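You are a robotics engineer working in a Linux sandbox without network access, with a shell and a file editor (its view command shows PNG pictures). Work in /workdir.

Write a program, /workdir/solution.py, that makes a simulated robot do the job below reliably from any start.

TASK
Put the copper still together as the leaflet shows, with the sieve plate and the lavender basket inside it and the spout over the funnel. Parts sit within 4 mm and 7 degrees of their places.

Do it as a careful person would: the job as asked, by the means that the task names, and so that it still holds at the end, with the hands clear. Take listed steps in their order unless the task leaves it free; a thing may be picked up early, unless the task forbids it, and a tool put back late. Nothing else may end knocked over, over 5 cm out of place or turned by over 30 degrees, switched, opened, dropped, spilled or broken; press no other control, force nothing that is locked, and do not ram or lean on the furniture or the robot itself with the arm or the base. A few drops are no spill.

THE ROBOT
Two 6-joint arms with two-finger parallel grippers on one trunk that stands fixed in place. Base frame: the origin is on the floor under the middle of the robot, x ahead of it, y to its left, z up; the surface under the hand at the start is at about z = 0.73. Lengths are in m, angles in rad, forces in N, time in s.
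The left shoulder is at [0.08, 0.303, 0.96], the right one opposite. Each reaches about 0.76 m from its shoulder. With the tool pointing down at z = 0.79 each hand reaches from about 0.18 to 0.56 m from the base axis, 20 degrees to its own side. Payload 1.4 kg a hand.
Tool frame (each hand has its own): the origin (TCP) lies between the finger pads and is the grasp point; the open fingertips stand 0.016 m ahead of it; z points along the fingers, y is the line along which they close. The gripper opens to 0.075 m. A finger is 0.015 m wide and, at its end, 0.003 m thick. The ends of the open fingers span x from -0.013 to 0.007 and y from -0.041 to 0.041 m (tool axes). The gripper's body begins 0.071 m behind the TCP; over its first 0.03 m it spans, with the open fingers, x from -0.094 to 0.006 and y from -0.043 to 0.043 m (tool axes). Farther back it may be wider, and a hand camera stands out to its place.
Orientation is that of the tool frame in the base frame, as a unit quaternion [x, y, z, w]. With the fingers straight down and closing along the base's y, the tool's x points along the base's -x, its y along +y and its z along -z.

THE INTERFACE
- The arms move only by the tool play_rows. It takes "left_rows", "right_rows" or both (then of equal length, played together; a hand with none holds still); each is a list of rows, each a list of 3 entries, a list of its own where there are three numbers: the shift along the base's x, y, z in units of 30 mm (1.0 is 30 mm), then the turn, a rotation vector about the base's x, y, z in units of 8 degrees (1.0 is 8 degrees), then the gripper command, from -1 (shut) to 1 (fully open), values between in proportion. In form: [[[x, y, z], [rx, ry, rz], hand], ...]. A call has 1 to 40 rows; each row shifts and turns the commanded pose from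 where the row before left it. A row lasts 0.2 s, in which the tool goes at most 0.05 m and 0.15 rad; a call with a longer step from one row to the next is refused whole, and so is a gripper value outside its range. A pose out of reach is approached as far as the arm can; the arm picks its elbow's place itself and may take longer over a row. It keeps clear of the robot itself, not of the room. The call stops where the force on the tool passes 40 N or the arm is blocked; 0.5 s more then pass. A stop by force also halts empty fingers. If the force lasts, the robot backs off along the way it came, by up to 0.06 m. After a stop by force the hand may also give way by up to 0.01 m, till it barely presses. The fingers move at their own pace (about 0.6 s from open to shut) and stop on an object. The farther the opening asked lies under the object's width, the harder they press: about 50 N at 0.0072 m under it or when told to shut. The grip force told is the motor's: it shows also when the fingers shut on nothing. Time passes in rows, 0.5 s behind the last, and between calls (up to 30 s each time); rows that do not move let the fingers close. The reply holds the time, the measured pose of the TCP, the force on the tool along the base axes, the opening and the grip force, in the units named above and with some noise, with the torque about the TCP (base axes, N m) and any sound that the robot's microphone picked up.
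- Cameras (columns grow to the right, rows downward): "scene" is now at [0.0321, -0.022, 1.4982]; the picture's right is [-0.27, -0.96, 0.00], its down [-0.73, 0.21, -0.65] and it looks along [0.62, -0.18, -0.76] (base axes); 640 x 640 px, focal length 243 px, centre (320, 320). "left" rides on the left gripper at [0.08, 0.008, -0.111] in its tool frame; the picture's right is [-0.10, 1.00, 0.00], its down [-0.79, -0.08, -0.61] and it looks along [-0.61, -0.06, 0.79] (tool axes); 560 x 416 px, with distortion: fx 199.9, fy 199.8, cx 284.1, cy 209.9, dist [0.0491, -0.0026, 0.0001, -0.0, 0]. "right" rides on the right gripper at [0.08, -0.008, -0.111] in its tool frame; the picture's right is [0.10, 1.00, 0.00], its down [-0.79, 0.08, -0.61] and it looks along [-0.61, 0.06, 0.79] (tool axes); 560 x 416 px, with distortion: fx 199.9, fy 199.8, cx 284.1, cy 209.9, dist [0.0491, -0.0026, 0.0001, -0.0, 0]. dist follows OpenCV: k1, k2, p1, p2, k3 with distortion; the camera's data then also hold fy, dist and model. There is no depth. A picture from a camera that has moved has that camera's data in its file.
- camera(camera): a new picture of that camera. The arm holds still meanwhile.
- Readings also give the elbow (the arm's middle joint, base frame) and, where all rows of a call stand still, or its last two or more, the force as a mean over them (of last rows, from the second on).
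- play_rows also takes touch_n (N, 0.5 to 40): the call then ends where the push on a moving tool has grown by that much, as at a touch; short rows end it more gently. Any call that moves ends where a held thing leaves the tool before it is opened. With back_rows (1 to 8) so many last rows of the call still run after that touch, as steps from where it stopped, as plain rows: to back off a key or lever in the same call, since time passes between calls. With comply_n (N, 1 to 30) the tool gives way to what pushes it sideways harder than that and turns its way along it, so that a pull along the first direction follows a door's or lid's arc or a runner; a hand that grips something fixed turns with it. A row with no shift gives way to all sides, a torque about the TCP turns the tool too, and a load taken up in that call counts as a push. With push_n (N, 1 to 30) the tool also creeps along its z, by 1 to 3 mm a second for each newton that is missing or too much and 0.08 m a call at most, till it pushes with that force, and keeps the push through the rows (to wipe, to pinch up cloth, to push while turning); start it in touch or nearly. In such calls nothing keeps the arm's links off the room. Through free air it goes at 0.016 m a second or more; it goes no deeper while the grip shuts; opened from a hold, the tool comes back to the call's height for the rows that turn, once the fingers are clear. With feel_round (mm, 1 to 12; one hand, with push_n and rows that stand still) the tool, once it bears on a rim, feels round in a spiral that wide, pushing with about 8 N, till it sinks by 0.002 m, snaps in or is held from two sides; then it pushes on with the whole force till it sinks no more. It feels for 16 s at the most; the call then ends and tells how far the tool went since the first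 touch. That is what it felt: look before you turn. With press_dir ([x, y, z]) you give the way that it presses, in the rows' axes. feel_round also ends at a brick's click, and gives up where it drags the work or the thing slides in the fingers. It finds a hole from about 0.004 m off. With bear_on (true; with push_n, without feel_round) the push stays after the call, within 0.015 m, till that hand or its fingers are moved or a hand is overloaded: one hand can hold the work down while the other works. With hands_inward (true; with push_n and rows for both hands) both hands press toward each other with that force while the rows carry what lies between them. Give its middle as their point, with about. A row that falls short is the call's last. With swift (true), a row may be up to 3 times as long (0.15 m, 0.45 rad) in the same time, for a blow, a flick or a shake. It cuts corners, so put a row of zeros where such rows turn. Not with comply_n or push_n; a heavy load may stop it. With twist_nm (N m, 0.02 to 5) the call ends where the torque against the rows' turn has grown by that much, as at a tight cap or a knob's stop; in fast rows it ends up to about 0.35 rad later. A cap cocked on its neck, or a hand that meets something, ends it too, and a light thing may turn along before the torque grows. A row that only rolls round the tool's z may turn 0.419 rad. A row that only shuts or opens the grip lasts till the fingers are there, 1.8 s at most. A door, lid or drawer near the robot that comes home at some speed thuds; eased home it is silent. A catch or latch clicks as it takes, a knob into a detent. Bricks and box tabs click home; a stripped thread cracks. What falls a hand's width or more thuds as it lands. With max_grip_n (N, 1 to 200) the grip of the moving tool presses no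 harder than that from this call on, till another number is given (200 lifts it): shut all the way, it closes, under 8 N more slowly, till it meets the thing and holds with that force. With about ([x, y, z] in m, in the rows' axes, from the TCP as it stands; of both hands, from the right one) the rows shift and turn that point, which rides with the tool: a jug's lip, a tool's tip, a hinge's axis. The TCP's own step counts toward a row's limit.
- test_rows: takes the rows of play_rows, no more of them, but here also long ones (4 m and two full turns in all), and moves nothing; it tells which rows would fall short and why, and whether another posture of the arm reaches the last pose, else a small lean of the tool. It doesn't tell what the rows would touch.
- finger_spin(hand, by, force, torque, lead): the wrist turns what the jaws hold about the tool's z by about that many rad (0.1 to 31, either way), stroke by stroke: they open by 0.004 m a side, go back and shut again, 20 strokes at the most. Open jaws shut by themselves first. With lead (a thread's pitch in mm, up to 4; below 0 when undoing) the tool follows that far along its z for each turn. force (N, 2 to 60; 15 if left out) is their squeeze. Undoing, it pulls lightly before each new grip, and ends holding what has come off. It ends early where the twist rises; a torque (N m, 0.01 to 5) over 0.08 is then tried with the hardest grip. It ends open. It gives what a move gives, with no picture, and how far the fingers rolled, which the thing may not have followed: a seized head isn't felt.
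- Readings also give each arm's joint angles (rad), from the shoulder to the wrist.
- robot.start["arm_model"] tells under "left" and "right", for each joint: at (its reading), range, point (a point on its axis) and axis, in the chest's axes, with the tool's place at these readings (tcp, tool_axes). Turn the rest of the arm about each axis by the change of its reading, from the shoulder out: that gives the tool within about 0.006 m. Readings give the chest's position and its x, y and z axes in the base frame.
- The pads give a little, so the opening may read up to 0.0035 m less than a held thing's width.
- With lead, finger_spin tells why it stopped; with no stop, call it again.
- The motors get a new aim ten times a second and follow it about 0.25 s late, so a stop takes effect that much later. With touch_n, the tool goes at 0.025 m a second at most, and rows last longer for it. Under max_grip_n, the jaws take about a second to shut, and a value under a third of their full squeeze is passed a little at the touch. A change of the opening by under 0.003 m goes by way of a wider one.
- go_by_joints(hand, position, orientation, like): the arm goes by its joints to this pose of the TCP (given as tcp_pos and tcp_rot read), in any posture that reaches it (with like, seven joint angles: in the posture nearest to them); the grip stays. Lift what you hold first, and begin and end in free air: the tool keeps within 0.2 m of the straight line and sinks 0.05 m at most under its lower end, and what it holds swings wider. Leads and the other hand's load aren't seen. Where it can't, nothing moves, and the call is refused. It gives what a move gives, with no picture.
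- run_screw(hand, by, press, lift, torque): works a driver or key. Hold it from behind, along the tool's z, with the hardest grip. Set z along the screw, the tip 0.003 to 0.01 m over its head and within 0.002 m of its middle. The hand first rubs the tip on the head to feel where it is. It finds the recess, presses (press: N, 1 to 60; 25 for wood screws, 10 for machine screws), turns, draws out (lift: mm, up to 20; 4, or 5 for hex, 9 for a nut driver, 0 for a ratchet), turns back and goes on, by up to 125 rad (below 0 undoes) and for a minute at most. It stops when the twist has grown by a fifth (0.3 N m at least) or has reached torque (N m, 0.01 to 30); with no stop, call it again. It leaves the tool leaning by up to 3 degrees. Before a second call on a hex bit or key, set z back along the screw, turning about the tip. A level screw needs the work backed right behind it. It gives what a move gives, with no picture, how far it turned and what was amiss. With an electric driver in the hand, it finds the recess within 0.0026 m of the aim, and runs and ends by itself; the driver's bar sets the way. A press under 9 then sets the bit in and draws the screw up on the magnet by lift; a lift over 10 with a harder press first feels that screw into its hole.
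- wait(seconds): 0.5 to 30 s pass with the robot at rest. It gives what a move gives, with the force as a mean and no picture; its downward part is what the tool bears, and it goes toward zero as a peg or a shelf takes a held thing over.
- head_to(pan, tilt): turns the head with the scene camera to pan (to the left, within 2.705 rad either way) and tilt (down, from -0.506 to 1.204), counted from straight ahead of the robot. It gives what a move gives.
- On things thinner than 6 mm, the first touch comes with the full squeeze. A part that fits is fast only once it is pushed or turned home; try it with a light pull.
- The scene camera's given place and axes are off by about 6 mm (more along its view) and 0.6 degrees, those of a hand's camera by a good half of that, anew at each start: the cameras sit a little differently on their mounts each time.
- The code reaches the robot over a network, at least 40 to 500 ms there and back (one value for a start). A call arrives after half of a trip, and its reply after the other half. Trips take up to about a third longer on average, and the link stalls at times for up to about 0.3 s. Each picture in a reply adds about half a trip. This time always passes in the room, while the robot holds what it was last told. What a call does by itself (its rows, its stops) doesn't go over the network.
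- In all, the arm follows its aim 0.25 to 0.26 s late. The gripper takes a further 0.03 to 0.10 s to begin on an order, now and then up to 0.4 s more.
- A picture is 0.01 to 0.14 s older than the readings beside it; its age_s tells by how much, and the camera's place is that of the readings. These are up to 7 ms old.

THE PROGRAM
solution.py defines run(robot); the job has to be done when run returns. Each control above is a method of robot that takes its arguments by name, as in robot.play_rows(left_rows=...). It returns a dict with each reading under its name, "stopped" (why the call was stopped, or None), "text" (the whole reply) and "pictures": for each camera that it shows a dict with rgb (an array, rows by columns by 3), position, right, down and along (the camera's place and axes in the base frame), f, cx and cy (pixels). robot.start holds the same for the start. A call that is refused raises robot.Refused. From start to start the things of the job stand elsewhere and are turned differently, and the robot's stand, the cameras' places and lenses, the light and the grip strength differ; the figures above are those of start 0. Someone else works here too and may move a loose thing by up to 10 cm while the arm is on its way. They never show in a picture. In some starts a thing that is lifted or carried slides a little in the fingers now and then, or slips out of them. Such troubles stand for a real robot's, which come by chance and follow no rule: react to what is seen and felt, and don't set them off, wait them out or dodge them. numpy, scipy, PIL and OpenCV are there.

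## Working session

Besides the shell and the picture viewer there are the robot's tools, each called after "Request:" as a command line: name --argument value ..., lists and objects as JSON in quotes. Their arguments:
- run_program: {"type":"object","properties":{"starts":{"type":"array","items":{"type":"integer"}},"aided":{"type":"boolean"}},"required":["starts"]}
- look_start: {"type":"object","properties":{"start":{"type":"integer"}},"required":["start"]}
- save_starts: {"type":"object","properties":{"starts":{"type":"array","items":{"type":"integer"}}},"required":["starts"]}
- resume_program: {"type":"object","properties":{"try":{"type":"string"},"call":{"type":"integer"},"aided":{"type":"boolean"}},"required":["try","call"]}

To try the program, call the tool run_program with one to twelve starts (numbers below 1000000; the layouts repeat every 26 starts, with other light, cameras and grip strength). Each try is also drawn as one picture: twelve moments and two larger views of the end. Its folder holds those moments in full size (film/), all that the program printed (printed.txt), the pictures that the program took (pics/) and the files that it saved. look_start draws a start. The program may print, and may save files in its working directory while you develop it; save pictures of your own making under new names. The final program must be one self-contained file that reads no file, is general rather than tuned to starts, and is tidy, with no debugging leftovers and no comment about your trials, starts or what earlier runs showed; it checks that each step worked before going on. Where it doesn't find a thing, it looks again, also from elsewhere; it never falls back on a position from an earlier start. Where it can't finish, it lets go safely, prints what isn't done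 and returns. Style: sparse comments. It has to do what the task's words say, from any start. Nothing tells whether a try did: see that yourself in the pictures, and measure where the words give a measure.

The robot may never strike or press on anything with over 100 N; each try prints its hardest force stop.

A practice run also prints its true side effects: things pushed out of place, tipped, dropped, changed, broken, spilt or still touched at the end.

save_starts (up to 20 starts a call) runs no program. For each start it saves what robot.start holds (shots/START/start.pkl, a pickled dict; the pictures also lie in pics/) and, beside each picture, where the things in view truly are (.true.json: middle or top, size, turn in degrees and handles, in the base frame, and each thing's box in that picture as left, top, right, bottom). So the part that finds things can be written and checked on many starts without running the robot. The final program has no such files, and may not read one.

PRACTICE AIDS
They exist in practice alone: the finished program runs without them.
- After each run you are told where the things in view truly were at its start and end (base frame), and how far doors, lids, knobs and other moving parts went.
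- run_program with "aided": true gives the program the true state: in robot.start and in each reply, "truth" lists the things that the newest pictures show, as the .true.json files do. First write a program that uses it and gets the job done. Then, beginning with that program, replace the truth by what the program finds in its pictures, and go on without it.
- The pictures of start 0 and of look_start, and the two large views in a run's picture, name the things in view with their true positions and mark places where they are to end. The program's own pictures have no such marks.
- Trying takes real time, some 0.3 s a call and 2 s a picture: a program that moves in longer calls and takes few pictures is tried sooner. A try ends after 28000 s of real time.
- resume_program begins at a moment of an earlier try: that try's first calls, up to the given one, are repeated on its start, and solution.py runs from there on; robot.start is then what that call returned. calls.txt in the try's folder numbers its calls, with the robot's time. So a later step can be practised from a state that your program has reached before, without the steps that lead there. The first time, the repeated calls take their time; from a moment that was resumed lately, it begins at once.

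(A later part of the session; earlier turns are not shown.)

View /workdir/runs/033_start87/film.png

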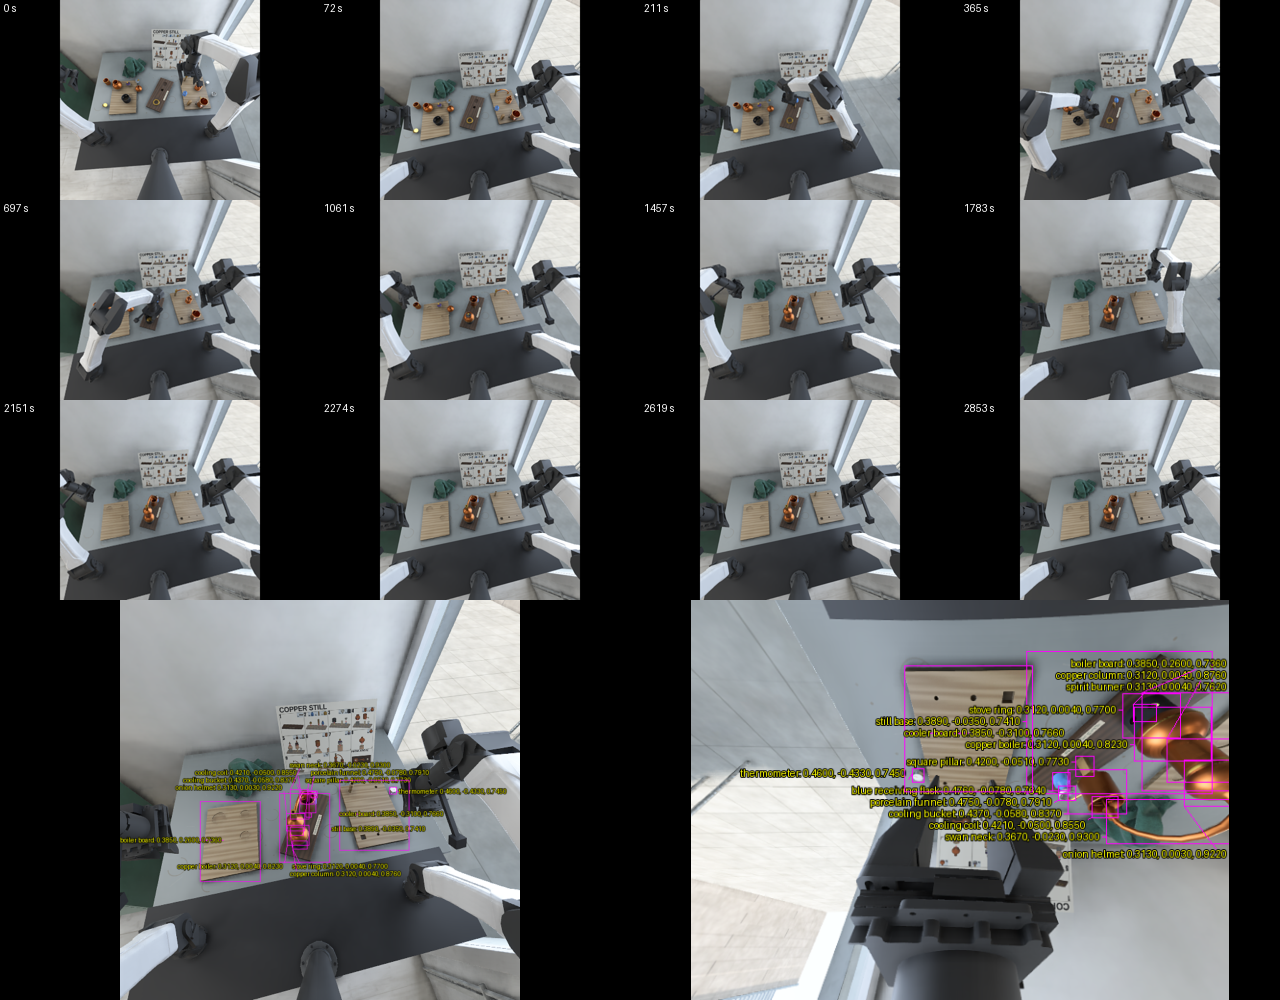

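View /workdir/runs/033_start89/film.png

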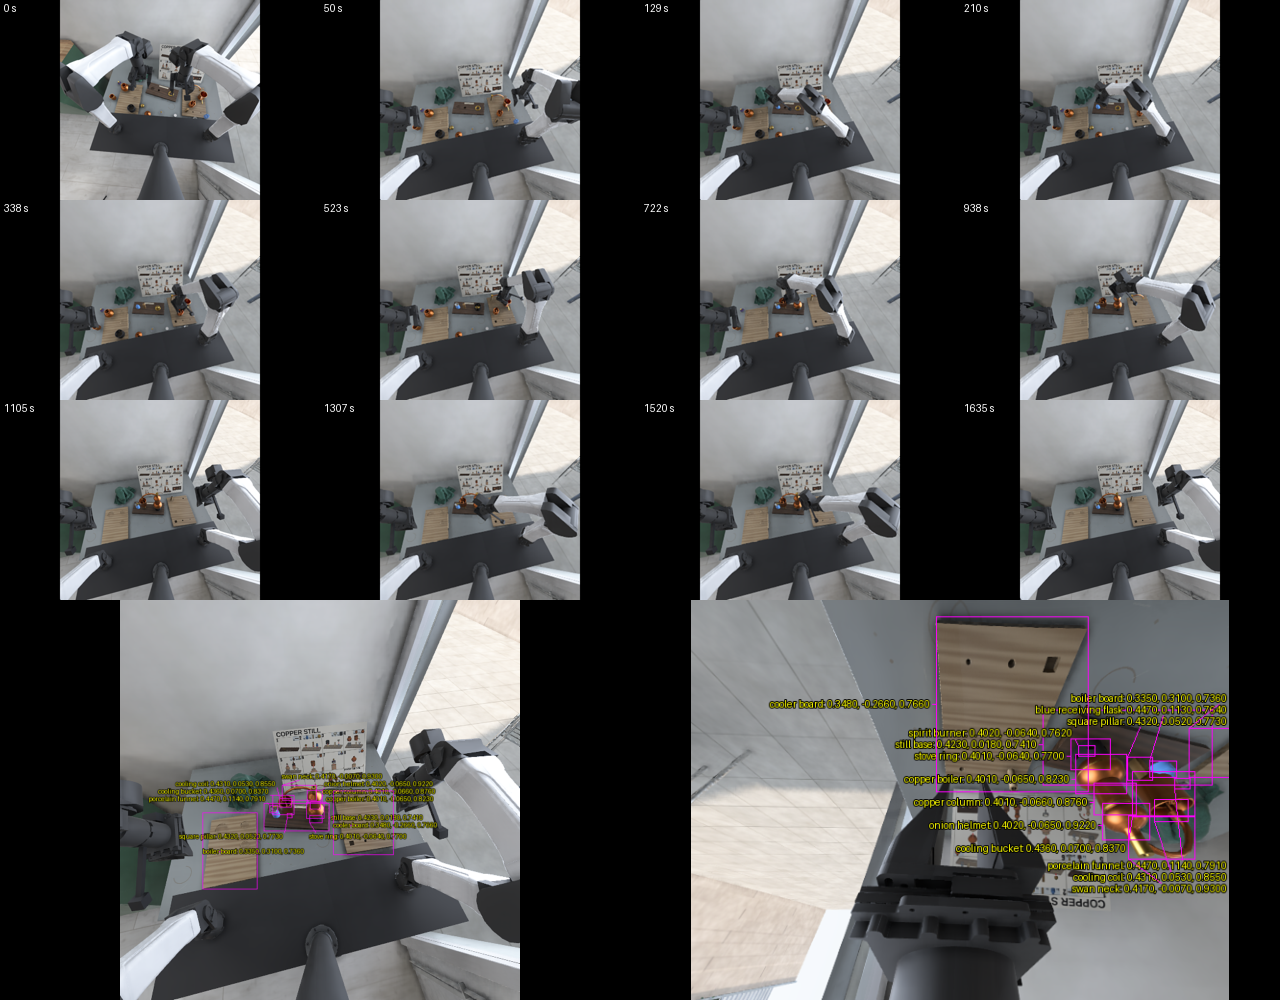

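```bash
cd /workdir; cat src/j_task.py
```

```text
# ---------------------------------------------------------------- the job

SQUEEZE = {'flask': 16, 'funnel': 16, 'basket': 16, 'thermometer': 16, 'pillar': 40}
TIPS = {'stove': -4, 'bucket': -4, 'swan': 0}  # degrees by which a part leans as it is drawn in; sockets lean back
SEAT_PLAY = dict.fromkeys(WOBBLY, resting(1, 99, 0.5, 5)) | {'pillar': resting(0.5, 2, 0.5, 0.5)}
HIGH = TABLE + 0.095  # above every loose part, wherever it may have got to
DANGLE = 0.03  # how much lower than believed a part may hang once it has shifted in the fingers
CREEP = 0.45 * MM  # how far a hand strays from its shoulder while it sets something down
PATIENCE = 14


class Setback(Exception):
    """A step did not work out; the state of things must be looked at anew."""


def slide_spread(tool, down, turn, astray=0.3):
    """How a held thing may have moved between the pads, as a twist in the tool's frame."""
    cov = variances(np.array([astray, 0.2, astray]) * MM, np.array([0.5, turn, 0.5]) * DEG)
    gravity = tool[2, :3] * (1, 0, 1)
    cov[:3, :3] += np.outer(gravity, gravity) * (down * MM) ** 2
    return cov


class Builder:
    def __init__(self, robot):
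        self.world = World()
        self.belief = self.world.belief
        self.rig = Rig(robot, self.belief)
        self.parked, self.doubted, self.tries, self.checked = set(), set(), collections.Counter(), False
        self.origin, self.spare, self.gripped, self.clearness, self.unsure = None, ROOMY, 0.0, 0.0, False
        self.trace = []  #dev

    # Moving

    def held(self, hand):
        return next((name for name, holder in self.belief.holder.items() if holder == hand), None)

    def load(self, hand):
        name = self.held(hand)
        if not name:
            return NOTHING
        cloud = apply(self.belief.pose[name], thinned(SHAPES[name].cloud, 7 * MM))
        return np.vstack([cloud, cloud - DANGLE * self.belief.tool(hand)[2, :3]]) if self.unsure else cloud

    def span(self, hand):
        return self.rig.width(hand) if self.held(hand) else self.rig.opening[hand]

    def guard(self, hand, stopped):
        name = self.held(hand)
        if name and self.rig.width(hand) < 3 * MM:
            self.belief.drop(name)
            raise Setback(f'the {name} slipped out of the fingers')
        if stopped:
            raise Setback(f'the {hand} arm was stopped: {stopped}')

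    def travel(self, hand, q, floor=TABLE):
        self.park(other(hand))
        belief, arm = self.belief, self.world.arm(hand)
        route = arm.route(self.world.terrain(floor=floor), belief.joints(hand), q, self.span(hand), self.load(hand))
        if route is None and floor > TABLE:
            self.travel(hand, q)
        elif route is None:
            raise Setback(f'no clear way for the {hand} arm')
        else:
            self.parked.discard(hand)
            self.guard(hand, self.rig.follow(hand, [belief.reading_for(hand, q) for q in route]))

    def park(self, hand):
        if hand not in self.parked:
            self.travel(hand, PARK[hand], HIGH)
            self.parked.add(hand)

    def glide(self, hand, T):
        """A short straight move of the real tool to a pose."""
        start, q = self.rig.pose(hand), self.belief.reading_for(hand, self.world.arm(hand).joints(T)[0])
        twist = difference(forward(hand, q), start)
        shares = np.linspace(0, 1, int(max(norm(twist[:3]) / 0.012, norm(twist[3:]) / 0.06) + 2.8))[1:]
        self.guard(hand, self.rig.play(hand, [nudged(start, twist * s * (2 - s)) for s in shares]))

    def hover(self, hand, T):
        return self.world.arm(hand).hover(self.world.terrain(), T, self.span(hand), self.load(hand))

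    def joints_over(self, hand, T):
        return self.world.arm(hand).joints(self.hover(hand, T))[0]

    def rise(self, hand):
        self.glide(hand, self.hover(hand, self.belief.tool(hand)))

    def height(self, hand, T, point):
        return (apply(self.belief.tool(hand), point) - apply(T, point))[2]

    def steer(self, hand, T, point, sink, gain=0.6):
        """One step down that takes out a share of the error by which a point of the tool misses its place at T."""
        now = self.belief.tool(hand) @ frame(point)
        twist = difference(T @ frame(point), now) * gain * (1, 1, 0, 0.4, 0.4, 0.4) - sink * np.eye(6)[2]
        self.glide(hand, nudged(now, twist) @ frame(-point))

    def approach(self, hand, T, point, low, high):
        """Sinks steadily to a height over T. With the joints' friction, a hand that turns back jumps sideways."""
        for _ in range(14):
            height = self.height(hand, T, point)
            if low < height < high:
                break
            step = 0.7 * (height - max(low, high - 3 * MM))
            self.steer(hand, T, point, np.clip(step, 1.5 * MM, max(4 * MM, step / 2)) if step > 0 else step - MM)

    def press(self, hand, T, point, mouth, push=0.0):
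        """Sinks in short steps until the load bears on something. Returns its height over T and the force."""
        free, stalls, gap = self.rig.push(hand) - push, 0, self.height(hand, T, point)
        for _ in range(30):
            push, down = self.rig.push(hand) - free, gap < 2 * MM
            if gap < -6 * MM or push > (1.3 if down else 2.5) or stalls > (1 if down else 2):
                break
            sink = 8 * MM if 0.012 < gap < mouth - 5 * MM and push < 1 and not stalls else 3.5 * MM
            self.steer(hand, T, point, sink, 0.6 if gap > mouth - 2 * MM else 0.15)
            gap, before = self.height(hand, T, point), gap
            stalls = stalls + 1 if before - gap < 1.2 * MM else 0
            self.trace.append('%.1f/%.1f' % (gap * 1e3, self.rig.push(hand) - free))  #dev
            if before - gap > 2.5 * MM and self.rig.push(hand) - free < 0.8:
                free += 0.4 * (self.rig.push(hand) - free)
        return gap, self.rig.push(hand) - free

    def draw_in(self, hand, T, point, way, push):
        """Draws a load lightly along the rim that bears it till it drops in, and straightens it. Returns the force."""
        free, start = self.rig.push(hand) - push, self.belief.tool(hand) @ frame(point)
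        rim = self.height(hand, T, point)
        for step in range(1, 9):
            if self.height(hand, T, point) < max(rim - 2.2 * MM, 2.5 * MM):
                break
            sink = np.clip(1.5 - (self.rig.push(hand) - free), -2, 2) * MM
            self.steer(hand, shifted(start, 1.2 * MM * step * way) @ frame(-point), point, sink, 0.8)
            self.trace.append('>%.1f/%.1f' % (self.height(hand, T, point) * 1e3, self.rig.push(hand) - free))  #dev
        self.glide(hand, frame(apply(self.belief.tool(hand), point) - MM * Z, T[:3, :3]) @ frame(-point))
        self.trace.append('|%.1f/%.1f' % (self.height(hand, T, point) * 1e3, self.rig.push(hand) - free))  #dev
        return self.rig.push(hand) - free

    # Looking

    def look(self, camera):
        view, world = self.rig.photo(camera), self.world
        world.observe(view)
        for name, (support, edges) in view.seen.items():
            if name in ('base', *world.resting_parts()) and edges > 30 and support < 0.26 and not world.covered(name):
                self.doubted.add(name)
        return view

    def overview(self):
        """Finds the table and the large things on it with the head's camera. Returns its last picture."""
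        world, known = self.world, self.belief.pose
        for pan, tilt in ((-0.2, 1.0), (0.1, 0.9), (-0.5, 0.9), (-0.2, 0.95)):
            self.rig.turn_head(pan, tilt)
            view = self.rig.photo('scene')
            view.fixed = view.blockers = world.robot_layout(view)
            clues = [Clues(view)]
            if world.find_fixtures(clues):
                break
        if 'table' not in known:
            raise Setback('the table was not found')
        world.find_boards(clues)
        world.find_cloth(clues)
        return view

    def sweep(self, hand):
        """Pictures from well above this hand's side of the table."""
        front, left = self.belief.pose['table'][:2, 3] + (-0.35, 0.53)
        middle, views = max(left - 0.4, -0.03), []
        columns = {'left': (left - 0.14, middle), 'right': np.linspace(middle - 0.19, max(left - 0.92, -0.6), 3)}
        for y, order in zip(columns[hand], (1, -1, 1)):
            for ahead, lean in ((0.1, 0), (0.17, 20), (0.27, 30))[::order]:
                spot = np.array([max(front + ahead, 0.25 + ahead / 4), y, TABLE + 0.19])
                out = (spot - root(hand)) * (1, 1, 0)
                R = pointing(np.arctan2(out[1], out[0]) / 2, lean * DEG)
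                q, margin = inverse(hand, frame(spot - np.outer(np.arange(0, 0.4, 0.03), out), R))
                if (margin > 0.03).any() and not self.rig.follow(hand, q[margin > 0.03][:1], 0.04):
                    views.append(self.rig.photo(hand))
        self.rig.follow(hand, [PARK[hand]], 0.04)
        return views

    def survey(self):
        world = self.world
        for hand in HANDS:
            self.rig.follow(hand, [PARK[hand]])
            self.parked.add(hand)
        views = [self.overview(), *self.sweep('left'), *self.sweep('right'), self.rig.photo('scene')]
        world.review(views)
        world.review(views)
        clues = [Clues(view) for view in views]
        world.find_fixtures(clues)
        world.refit_fixtures(clues)
        world.find_boards(clues)
        world.review(views)
        world.find_cloth(clues)
        world.find_parts(list(PARTS), clues)
        world.review(views)
        for name in world.resting_parts():
            world.settle(name)

    def vantage(self, hand, point, near, earlier):
        """Joint angles for a clear picture of a point from well above the loose parts, unlike the earlier ones."""
        arm, terrain = self.world.arm(hand), self.world.terrain(floor=HIGH)
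        azimuth, lean, back = np.mgrid[0:360:15, -20:61:20, 70:200:30].reshape(3, -1)
        tools = frame(point, pointing(azimuth * DEG, lean * DEG)) @ frame(np.outer(back * MM, -Z))
        q, margin = arm.joints(tools)
        eyes = (tools @ MOUNT[hand])[:, :3, 3]
        sight, cost = unit(eyes - point), norm((q - near) * EFFORT, axis=1) + back / 100
        for before in (unit(view.pose[:3, 3] - point) for view in earlier):
            cost += 3 * np.maximum(sight @ before, 0) ** 4 + 2 * (unit(sight[:, :2]) @ unit(before[:2])) ** 4
        good = np.flatnonzero(margin > 0.1)
        good = good[arm.room(terrain, q[good], self.span(hand), self.load(hand)) > 0.012]
        others = [(SHAPES[name], inv(T)) for name, T in self.world.resting_parts().items()
                  if norm(apply(T, SHAPES[name].centre) - point) > 0.02]
        for k in good[np.argsort(cost[good])[:40]]:
            spots = point + 0.015 * sight[k] + 0.012 * spins(4)[:, 0]
            hidden = [shape.hides(apply(T, eyes[k]), apply(T, spots)).mean() for shape, T in others]
            cost[k] += 5 * max(hidden, default=0)
        return q[good[cost[good].argmin()]] if len(good) else None

    def view_of(self, point, earlier, hand=None, near=None):
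        """One more picture of a point, by the given hand or the nearer one."""
        first = hand or next(iter(HANDS.keys() - self.parked), 'left' if point[1] > 0 else 'right')
        for hand in (first, other(first)):
            q = self.vantage(hand, point, self.belief.joints(hand) if near is None else near, earlier)
            if q is not None:
                self.travel(hand, q, HIGH)
                return self.look(hand)
        return self.view_from_head()

    def view_from_head(self):
        for hand in HANDS:
            self.park(hand)
        return self.look('scene')

    def inspect(self, name, views=(), needed=2, hand=None, near=None):
        """Confirms from different sides where a resting thing is, or else counts it as lost."""
        world, belief, views = self.world, self.belief, list(views)
        expected = belief.pose[name]
        point = apply(expected, SHAPES[name].centre * (1, 1, 1.4))
        while len(views) < 3:
            views.append(self.view_of(point, views, hand, near))
            self.note('inspect', name, views[-1])  #dev
            support, edges = np.array([view.seen.get(name, (0, 0)) for view in views]).T
            bar = (0.5 if len(views) < 3 else SURE) - faintness(name, expected)
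            if len(views) >= needed and edges.max() > 22 and support @ edges > bar * edges.sum():
                break
            near = None
        else:
            world.misses.append((name, expected))
            belief.drop(name)
            self.note('LOST', name)  #dev
        self.doubted.discard(name)
        if name in world.resting_parts():
            world.settle(name, 1.1 if name in world.seated else min(0.6 + 0.1 * self.tries[name], 1.1))
            self.note('fault %.2f' % world.fault(name) if world.ready_for(name) else 'fault -', name)  #dev
            plain = tilt_of(belief.pose[name]) < 12 * DEG and support @ edges > 0.56 * edges.sum()
            if not plain and name not in world.seated and len(views) > 1 and world.reconsider(name, views):
                self.doubted.add(name)
                self.note('RIVAL found', name)  #dev

    def find(self, names, views, thorough):
        """Returns the things that these pictures do not show."""
        world, known, clues = self.world, self.belief.pose, [Clues(view) for view in views]
        if 'base' in names and world.find_fixtures(clues, ['base']):
            world.follow_base()
        world.find_parts([name for name in names if name in PARTS], clues, 0 if thorough else 0.45)
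        if thorough and PARTS.keys() - known.keys():
            world.contest([name for name in PARTS if name not in known], clues)
        self.note('found %s' % {n: np.round(self.world.log.get(n, 0), 2).tolist() for n in names if n in self.belief.pose}, names[0])  #dev
        return [name for name in names if name not in self.belief.pose]

    def search(self, names):
        """Looks for lost things: where they were last, then all over the table, each time from other places."""
        world, belief = self.world, self.belief
        rng, views = np.random.default_rng(max(self.tries[name] for name in names)), []
        for name in [name for name in names if name in belief.last_seen][:2]:
            centre, around = apply(belief.last_seen[name], SHAPES[name].centre), []
            points = [np.r_[centre[:2] + rng.normal(size=2) * 0.01, TABLE + 0.03]] * 3
            if name in PARTS and world.ready_for(name) and norm((world.seat(name)[:3, 3] - centre)[:2]) < 0.03:
                points = [apply(world.seat(name), SHAPES[name].centre)] * 2 + points[:2]
            for point in points:
                around.append(self.view_of(point, around))
                self.note('search', name, around[-1])  #dev
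            views += around
        names = self.find(names, views, False) if views else names
        if not names:
            return
< truncated lines 289-349 >
...               self.doubted.add(name)
                raise Setback(f'the {name} is not where it was')
            if height:
                self.glide(hand, shifted(belief.pose[name] @ grasp, 0.016 * Z))
            self.approach(hand, belief.pose[name] @ grasp, 0 * Z, -0.8 * MM, height + 2 * MM)
        self.doubted.discard(name)
        rig.set_opening(hand, 0, still=6, max_grip_n=SQUEEZE.get(name, 28))
        self.origin, self.gripped, self.unsure = belief.pose[name], rig.width(hand), False
        self.note('shut %.1f of %.1f' % (rig.width(hand) * 1e3, plan.width * 1e3), name, None, difference(belief.tool(hand), belief.pose[name] @ grasp))  #dev
        if abs(self.gripped - plan.width + MM) > 3.5 * MM:
            rig.set_opening(hand, min(plan.width + plan.spare, OPEN), still=4)
            self.doubted.add(name)
            raise Setback(f'the {name} was not properly in the fingers')
        belief.hand_over(name, hand)
        self.world.seated.discard(name)
        self.slide(name, 0.3, 1, 0.4)
        for point in plan.axis:
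            belief.centre_in_grip(name, point)
        if PARTS[name].ways == 4:
            belief.centre_in_grip(name, plan.axis[0] + 0.03 * np.rint(cross(Z, grasp[:3, 1])))
        self.rise(hand)
        self.look_at_load(name, 1.2, 1.2)
        self.note('lifted', name, self.last_view)  #dev

    def best_release(self, name, targets):
        """The one of these poses, or of their likes by symmetry, at which the held part is best let go of."""
        belief, hand = self.belief, self.belief.holder[name]
        arm, terrain = self.world.arm(hand), self.world.terrain()
        poses = (np.array(targets)[:, None] @ frame(R=spins(PARTS[name].ways or 48))).reshape(-1, 4, 4)
        tools = poses @ inv(belief.pose[name])
        rise = terrain.lift(apply(poses[0], SHAPES[name].cloud), 3) + 0.02
        q, margin = arm.joints(shifted(tools[None], np.array([1.5 * MM * Z, rise * Z])[:, None]))
        q, margin = q[0], margin.min(0)
        cost = strain(q, margin.clip(0)) + 2 * tools[:, 2, 2] + 6 * tools[:, 2, 1] ** 2
        good = np.flatnonzero((margin > 0.02) & (tools[:, 2, 2] < 0.2))
        good = good[np.argsort(cost[good])[:400]]
        opening = min(self.span(hand) + LET_GO * self.spare, OPEN)
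        cost = cost[good] + tightness(arm.room(terrain, q[good], opening) + 1.5 * MM)
        return poses[good[cost.argmin()]] if np.isfinite(cost).any() else None

    def put(self, name, target, final):
        """Lowers the held part into its seat, its holder or on to a free spot, and lets go once it is down."""
        world, belief, hand = self.world, self.belief, self.belief.holder[name]
        in_holder = name == 'swan' and tilt_of(target) < 0.2 and not self.unsure
        parent = PARTS[name].parent if final else 'cooler board' if in_holder else None
        planned, mouth = target @ inv(belief.pose[name]), world.terrain().lift(apply(target, SHAPES[name].cloud), 2)
        foot = 0.028 * Z * (name == 'swan') if parent else SHAPES[name].centre
        on_parent = inv(belief.pose[parent]) @ target if parent else None
        creep = CREEP * unit((target[:3, 3] - root(hand)) * (1, 1, 0))

        def place():
            pose = world.goal(name) if final else belief.pose[parent] @ on_parent if parent else target
            return spun(name, pose, planned @ belief.pose[name])

        def aim(way=0 * Z):
            """The tool's pose with the part down, or tipped and set back to be drawn in; and the part's foot."""
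            point = apply(belief.pose[name], foot)
            twist = np.r_[-3 * MM * way - creep, TIPS.get(name, 4) * DEG * cross(Z, way)]
            return nudged(place() @ inv(belief.pose[name]) @ frame(point), twist) @ frame(-point), point

        def check(*spread):
            self.look_at_load(name, *spread)
            self.note({1.2: 'over', 0.2: 'near'}[spread[0]], name, self.last_view, difference(belief.tool(hand) @ frame(aim()[1]), aim()[0] @ frame(aim()[1])))  #dev
            if final and self.doubted & set(bearers(name)):
                raise Setback(f'the seat of the {name} has moved')
            if parent and self.unsure:
                raise Setback(f'the {name} has shifted in the fingers')

        self.travel(hand, self.joints_over(hand, aim()[0]))
        check(1.2, 0.8)
        if norm(difference(aim()[0], planned) * (1, 1, 1, 0.06, 0.06, 0.06)) > 0.012:
            raise Setback(f'the {name} has slid in the fingers')
        mouth += DANGLE * self.unsure
        square = PARTS[name].ways == 4
        sight = unit((aim()[0][:3, :3] @ (aim()[1] - MOUNT[hand][:3, 3])) * (1, 1, 0))
        ways = turns(2, np.array([45, 225, 135, 315, 45] if square else [0, 180, 45, 225, 135]) * DEG) @ sight
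        for way in [*ways, 0 * Z] if parent and square else [0 * Z, *ways]:
            self.glide(hand, shifted(aim(way)[0], (mouth + 0.02) * Z))
            self.approach(hand, *aim(way), mouth + 0.014, mouth + 0.03)
            for height in (0.011, 4 * MM) if parent else (5 * MM,):
                check(0.2, 0.3, 0.1)
                self.approach(hand, *aim(way), -1, mouth + height)
            self.note('aligned', name, None, difference(belief.tool(hand) @ frame(aim()[1]), aim(way)[0] @ frame(aim()[1])))  #dev
            self.trace = []  #dev
            gap, push = self.press(hand, *aim(way), mouth)
            if way.any():
                gap, push = self.press(hand, *aim(), mouth, self.draw_in(hand, *aim(), way, push))
            self.note('pressed gap %.1f of %.1f %s' % (gap * 1e3, mouth * 1e3, ' '.join(self.trace)), name)  #dev
            if not parent or self.is_down(name, bearers(name) if final else [parent], place, gap, mouth, way.any()):
                eased = shifted(self.rig.pose(hand), np.clip(push - 0.3, 0, 4) * MM * Z)
                self.guard(hand, self.rig.play(hand, [eased]))
                self.let_go(name, place(), parent)
                return True
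        self.rise(hand)
        return False

    def is_down(self, name, supports, place, gap, mouth, dragged):
        """Learns from the height at which the held part came to bear, and tells whether it is down in its place."""
        belief, deep = self.belief, -4.5 * MM < gap < 3.3 * MM
        for bearer in supports:
            belief.loosen(bearer, resting(0.6, 1, 0.2, 0.6) if bearer in PARTS else resting(0.5, 0.3))
        self.slide(name, 0.8, 1.5 if dragged else 0.8, 0.3 if gap < 3 * MM else 1)
        if gap > 3 * MM and abs(gap - mouth) < 4.5 * MM:
            belief.expect(name, shifted(belief.world(name), (mouth - gap) * Z), resting(99, 99, 1, 99), supports[0])
        if deep:
            belief.expect(name, place(), resting(1.5, 99, 1, 99), supports[0])
        if gap < 5 * MM:
            self.look_at_load(name, 0, 0, 0)
            self.note('down', name, self.last_view, difference(belief.world(name), place()))  #dev
        off = difference(belief.world(name), place())
        return deep and abs(off[2]) < 3.3 * MM and norm(off[:2]) < 5 * MM and norm(off[3:]) < 10 * DEG

    def release_width(self, hand):
        """Shares the room between the inside and the outside of the fingers, which would wedge in a neck."""
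        terrain, tool, width = self.world.terrain(), self.belief.tool(hand), self.rig.width(hand)

        def room(opening):
            fingers = np.vstack([shape.cloud + Y * side * opening / 2 for side, shape in FINGERS.items()])
            return min(terrain.room(apply(tool, fingers)).min() + 1.5 * MM, (opening - width - MM) / 2)

        return max(np.minimum(width + np.array([6.5, 8, 10, 13, 17, 22]) * MM, OPEN), key=room)

    def let_go(self, name, place, parent):
        belief, hand = self.belief, self.belief.holder[name]
        opening = self.release_width(hand)
        belief.hand_over(name, None)
        if not parent:
            belief.put(name, toppled(name, belief.pose[name]), resting(3, 3, 3, 1))
        belief.loosen(name, loose(2, 5))
        if parent:
            belief.expect(name, place, SEAT_PLAY.get(name, resting(1.5, 99, 0.7, 2.5)), parent)
        self.rig.set_opening(hand, opening, still=5)
        self.rise(hand)
        view = self.rig.photo(hand)
        if name in WOBBLY:
            self.world.find_lean(name, view)
        self.world.observe(view)
        self.note('left', name, view)  #dev
        self.inspect(name, [view], 3 if name in WOBBLY else 2, hand)

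    def put_aside(self, name, planned=()):
        world, origin = self.world, self.origin
        terrain, present = world.terrain(), self.belief.world(name)[:3, :3]
        from_holder = name in SLOTS and tilt_of(origin) < 0.2
        back = [origin] * int(origin[2, 3] < TABLE + 0.04 and not from_holder and not world.collides(name, origin))
        as_it_is = [standing(name, R @ present, spot) for spot in world.free_spots(name, terrain) for R in spins(12)]
        stopovers = ([way[0] for way in batch] for batch in world.stopovers(name, origin, terrain))
        for targets in [as_it_is] if self.unsure else itertools.chain([planned, back], stopovers, [as_it_is]):
            target = self.best_release(name, targets) if targets else None
            if target is not None and self.put(name, target, False):
                return
        raise Setback(f'nowhere to put the {name}')

    def take(self, name, plan):
        """Takes a part as planned, if it is still where the plan has it."""
        belief, before = self.belief, self.belief.pose[name]
        grasp, upright, was_in_place = inv(before) @ plan.grasp, tilt_of(before) < 3 * DEG, self.world.in_place(name)
        self.note('plan %s c%.1f%s lean %.0f %.0f %s' % (plan.hand, plan.cost, 'T' * (plan.spare < ROOMY), 180 - tilt_of(plan.grasp) / DEG, 180 - tilt_of(plan.target @ grasp) / DEG, plan.final or 'relay t%.0f' % (tilt_of(plan.target) / DEG)), name)  #dev
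        self.spare, self.rig.opening[plan.hand] = plan.spare, min(plan.width + plan.spare, OPEN)
        belief.loosen(name, resting(1.5, 3) if upright else loose(2, 4))
        self.inspect(name, needed=1 if upright else 2, hand=plan.hand, near=self.joints_over(plan.hand, plan.grasp))
        if name in belief.pose and (was_in_place or not self.world.in_place(name)):
            belief.pose[name] = spun(name, belief.pose[name], before)
            if norm(difference(belief.pose[name] @ grasp, plan.grasp) * (1, 1, 1, 0.05, 0.05, 0.05)) < 0.008:
                self.pick(name, grasp, plan)

    def carry(self, name, shunned=None):
        """Brings a part to its seat or a step nearer to it, or else away from a point that it is to shun."""
        world, belief, wanted, planned = self.world, self.belief, shunned is None, []
        self.tries[name] += 1
        if name not in belief.holder:
            plan = world.plan(name, wanted, shunned, 2 * max(self.tries[name] - 3, 0))
            crowder = world.crowder(name) if plan is None and wanted and self.tries[name] > 1 else None
            if plan:
                self.take(name, plan)
                planned = [] if plan.final else [plan.target]
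            elif crowder:
                self.carry(crowder, belief.pose[name][:3, 3])
            else:
                self.doubted.add(name)
                raise Setback(f'no way to take the {name}')
        if name in belief.holder:
            target = self.best_release(name, [world.goal(name)]) if wanted and not planned and not self.unsure else None
            if target is None or not self.put(name, target, True):
                self.tries[name, 'faint'] += self.unsure
                self.put_aside(name, planned)

    def back_off(self):
        for hand in HANDS.keys() - self.parked:
            arm = self.world.arm(hand)
            if not self.held(hand) and self.rig.opening[hand] == 0:
                self.rig.set_opening(hand, 0.03)
            if arm.room(self.world.terrain(), self.belief.joints(hand), self.span(hand), self.load(hand)) < 0.01:
                with contextlib.suppress(Setback):
                    self.rise(hand)

    # The whole job

    def left_to_do(self):
        return [name for name in PARTS if not self.world.in_place(name)]

    def look_over(self):
        views = []
        for name in ('boiler', 'bucket', 'swan'):
            views.append(self.view_of(apply(self.belief.pose[name], SHAPES[name].centre), views[-1:]))
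            self.note('final', name, views[-1])  #dev
        self.doubted.update(WOBBLY)
        self.checked = True

    def advance(self):
        """Does the next thing that is due."""
        world, belief = self.world, self.belief
        self.doubted &= belief.pose.keys() - belief.holder.keys()
        lost = [name for name in ('base', *PARTS) if name not in belief.pose]
        if self.doubted and 'base' not in lost:
            name = min(self.doubted, key=['base', *PARTS].index)
            self.tries[name, 'doubts'] += 1
            if name == 'base':
                world.loosen_base(3, 1)
            else:
                belief.loosen(name, loose(1.5, 3))
            self.inspect(name)
        elif lost:
            self.tries.update(lost)
            self.search(lost)
        elif not self.left_to_do():
            self.look_over()
        else:
            due, self.checked = self.left_to_do()[0], False
            blocker = world.blocker(due)
            name = next(iter(belief.holder), blocker or due)
            self.carry(name, None if name == due and not blocker else belief.world(due)[:3, 3])

    def attempt(self, step, *arguments):
        try:
            step(*arguments)
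        except Setback as setback:
            print('Setback:', setback)
            self.note('SETBACK %s' % setback, 'base')  #dev
            self.tries['setbacks'] += 0.3
            self.back_off()

    def clear_hands(self):
        """Puts down what is still held, if all else fails straight below the hand, and parks the arms."""
        for hand in HANDS:
            for _ in range(3):
                if self.held(hand):
                    self.attempt(self.put_aside, self.held(hand))
            if self.held(hand):
                self.rig.play(hand, shifted(self.rig.pose(hand), np.outer(np.arange(1, 36), -0.01 * Z)), touch_n=5)
                self.belief.hand_over(self.held(hand), None)
                self.rig.set_opening(hand, min(self.rig.width(hand) + ROOMY, OPEN), still=5)
                self.back_off()
        for hand in [*HANDS] * 2:
            self.attempt(self.park, hand)

    def build(self):
        self.attempt(self.survey)
        while 'table' in self.belief.pose and max(self.tries.values(), default=0) < PATIENCE:
            if self.checked and not self.doubted and not self.left_to_do():
                break
            self.attempt(self.advance)
        self.clear_hands()
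        print('Not done, these are not in place: ' + ', '.join(self.left_to_do()) if self.left_to_do()
              else 'The still is assembled.')


def run(robot):
    Builder(robot).build()
```

```bash
cd /workdir; sed -n 285,352p src/j_task.py; cat dev/replay.py; ls runs/033_start87/pics | wc -l;  ls runs/033_start89/pics | wc -l; ls runs/033_start92/pics | wc -l
```

```text
        names = self.find(names, views, False) if views else names
        if not names:
            return
        for ahead, aside in itertools.product((-0.2, 0), (0.36, 0.12, -0.12, -0.36)):
            x, y = belief.pose['table'][:2, 3] + (ahead, aside * (1 if ahead else -1)) + rng.normal(size=2) * 0.03
            point = np.array([np.clip(x, 0.28, 0.62), y, TABLE + 0.04])
            views.append(self.view_of(point, views[-1:], 'left' if y > 0 else 'right'))
        names = self.find(names, views + [self.view_from_head()], True)
        if names:
            raise Setback('not found: ' + ', '.join(names))

    # Handling

    def slide(self, name, *spread):
        A = lever(-self.belief.pose[name][:3, 3])
        self.belief.loosen(name, A @ slide_spread(self.belief.tool(self.belief.holder[name]), *spread) @ A.T)

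    def refit_load(self, name, view, support):
        """Searches for the held part between the pads. Tells whether it was found to have slid."""
        belief, shape, options = self.belief, SHAPES[name], []
        tool, before = belief.tool(view.name), belief.world(name)
        view.blockers = [entry for entry in view.blockers if entry[0] != name]
        slides = itertools.product((0, 4, 8, 13, 19), (0, -7, 7, -15, 15, -25, 25, -38, 38))
        for down, turn in [*slides, (-6, 0), (-13, 0), (-20, 0)]:
            T = tool @ frame(-down * MM * unit(tool[2, :3] * (1, 0, 1)), turns(1, turn * DEG)) @ belief.pose[name]
            A = lever(tool[:3, 3] - apply(T, shape.centre)) @ both(tool)
            T, better, _ = fit(shape, T, A @ slide_spread(tool, 3, 5, 0.7) @ A.T, [view])
            options.append((better - 0.15 * norm(difference(T, before)), T))
        merit, T = max(options, key=lambda option: option[0])
        self.note('slide? %.2f -> %.2f %s' % (support, merit, np.round(difference(T, before) * ([1e3] * 3 + [1 / DEG] * 3), 1)), name)  #dev
        if merit < max(support + 0.04, 0.4):
            return False
        belief.pose[name] = inv(tool) @ T
        self.slide(name, 2, 3, 1)
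        return True

    def too_faint(self, name, support, edges):
        """Whether a close look fails to confirm a part. The bar sinks each time that this has held up the work."""
        bar = 0.36 - faintness(name, self.belief.world(name)) - 0.03 * self.tries[name, 'faint']
        return edges > 35 and support < bar

    def look_at_load(self, name, *spread):
        hand = self.belief.holder[name]
        self.slide(name, *spread)
        view = self.look(hand)
        support, edges = view.seen.get(name, (0, 0))
        if edges > 30 and support < max(self.clearness - 0.1, 0.5) and self.refit_load(name, view, support):
            support, edges = self.look(hand).seen.get(name, (0, 0))
        self.clearness = support
        regripped = abs(self.rig.width(hand) - self.gripped) > 3 * MM
        self.unsure = self.too_faint(name, support, edges) or regripped and support < 0.55

    def pick(self, name, grasp, plan):
        belief, rig, hand = self.belief, self.rig, plan.hand
        self.travel(hand, self.joints_over(hand, belief.pose[name] @ grasp))
        for height in (6 * MM, 0):
            self.clearness, edges = self.look(hand).seen.get(name, (0, 0))
            if edges > 30 and self.clearness < 0.44:
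                belief.loosen(name, resting(3, 3, 1))
                self.clearness, edges = self.look(hand).seen.get(name, (0, 0))
            self.note('hover' if height else 'at grasp', name, self.last_view, difference(belief.tool(hand), belief.pose[name] @ grasp))  #dev
            if self.too_faint(name, self.clearness, edges):
                self.tries[name, 'faint'] += 1
                self.doubted.add(name)
                raise Setback(f'the {name} is not where it was')
            if height:
                self.glide(hand, shifted(belief.pose[name] @ grasp, 0.016 * Z))
            self.approach(hand, belief.pose[name] @ grasp, 0 * Z, -0.8 * MM, height + 2 * MM)
"""replays the pictures of an unlogged run through the program, with ideal moves: replay.py run last_picture"""
from spy import *
import glob,json,sys,os
class Fake:
    class Refused(Exception): pass
    def __init__(s,run):
        s.files=sorted((f for f in glob.glob(f'/workdir/runs/{run}/pics/*.png') if '/000_' not in f),key=lambda f:int(f.split('/')[-1].split('_')[0]));s.k=0
        s.start=pickle.load(open('/workdir/runs/032_start78/start.pkl','rb'));s.start.pop('truth')
    def peek(s):
        f=s.files[s.k];p=json.load(open(f[:-3]+'json'));p['rgb']=cv2.imread(f)[...,::-1];n,c=f.split('/')[-1][:-4].split('_');return int(n),c,p
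class Done(Exception): pass
class RRig(Rig):
    def __init__(s,robot,belief,b):
        s.b=b;super().__init__(robot,belief);s.w={h:OPEN for h in HANDS}
    def width(s,h): return s.w[h]
    def push(s,h): return 0
    def play(s,hand,poses,still=2,**o):
        if len(poses): s.belief.advance(hand,inverse(hand,poses[-1])[0])
        s.w[hand]=s.opening[hand] or s.b.want
    def turn_head(s,*a): pass
    def photo(s,camera):
        n,c,p=s.b.fake.peek();s.b.fake.k+=1;s.b.spy.n=n;s.b.spy.last={'pictures':{c:p}}
        if n>s.b.until or c!=camera: print('stop',n,c,camera);raise Done
        view=View(c,p)
        if c in HANDS:
            tool=view.told@inv(MOUNT[c]);d=difference(tool,s.pose(c))
            if norm(d[:3])>.02 or norm(d[3:])>.1: s.b.say('   diverges at',n,(d*([1e3]*3+[1/DEG]*3)).round())
            s.belief.advance(c,inverse(c,tool)[0])
        view.q,view.width=dict(s.belief.q),dict(s.w);s.b.shots.append((n,view));return view
class Replay(Dev):
    def __init__(s,run,until):
        s.fake=Fake(run);s.until=until;s.shots=[];super().__init__(s.fake);s.rig=RRig(s.fake,s.belief,s)
    def pick(s,name,grasp,plan): s.want=plan.width-.8*MM;super().pick(name,grasp,plan)
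    def draw_in(s,*a): return 0
    def press(s,hand,T,point,mouth,push=0):
        n,c,p=s.fake.peek();q=s.belief.q[hand];s.belief.advance(hand,inverse(hand,View(c,p).told@inv(MOUNT[c]))[0]);gap=s.height(hand,T,point)
        if gap>5*MM: s.belief.advance(hand,q);gap=mouth
        return gap,1
    def note(s,tag,name,view=None,err=None):
        if name in s.belief.pose: tag+=' [%s]'%' '.join('%.1f'%(x/DEG) for x in cross(Z,s.belief.world(name)[:3,2])[:2])
        if name in s.belief.holder: tag+=' g[%s]'%' '.join('%.1f'%x for x in np.r_[s.belief.pose[name][:3,3]*1e3,np.arctan2(s.belief.pose[name][0,2],-s.belief.pose[name][2,2])/DEG])
        super().note(tag,name,view,err)
if __name__=='__main__':
    os.makedirs('/tmp/rp',exist_ok=True);os.chdir('/tmp/rp');os.system('rm -f /tmp/rp/*')
    b=Replay(sys.argv[1],int(sys.argv[2]))
    try: b.build()
    except Done: pass
702
526
532
```

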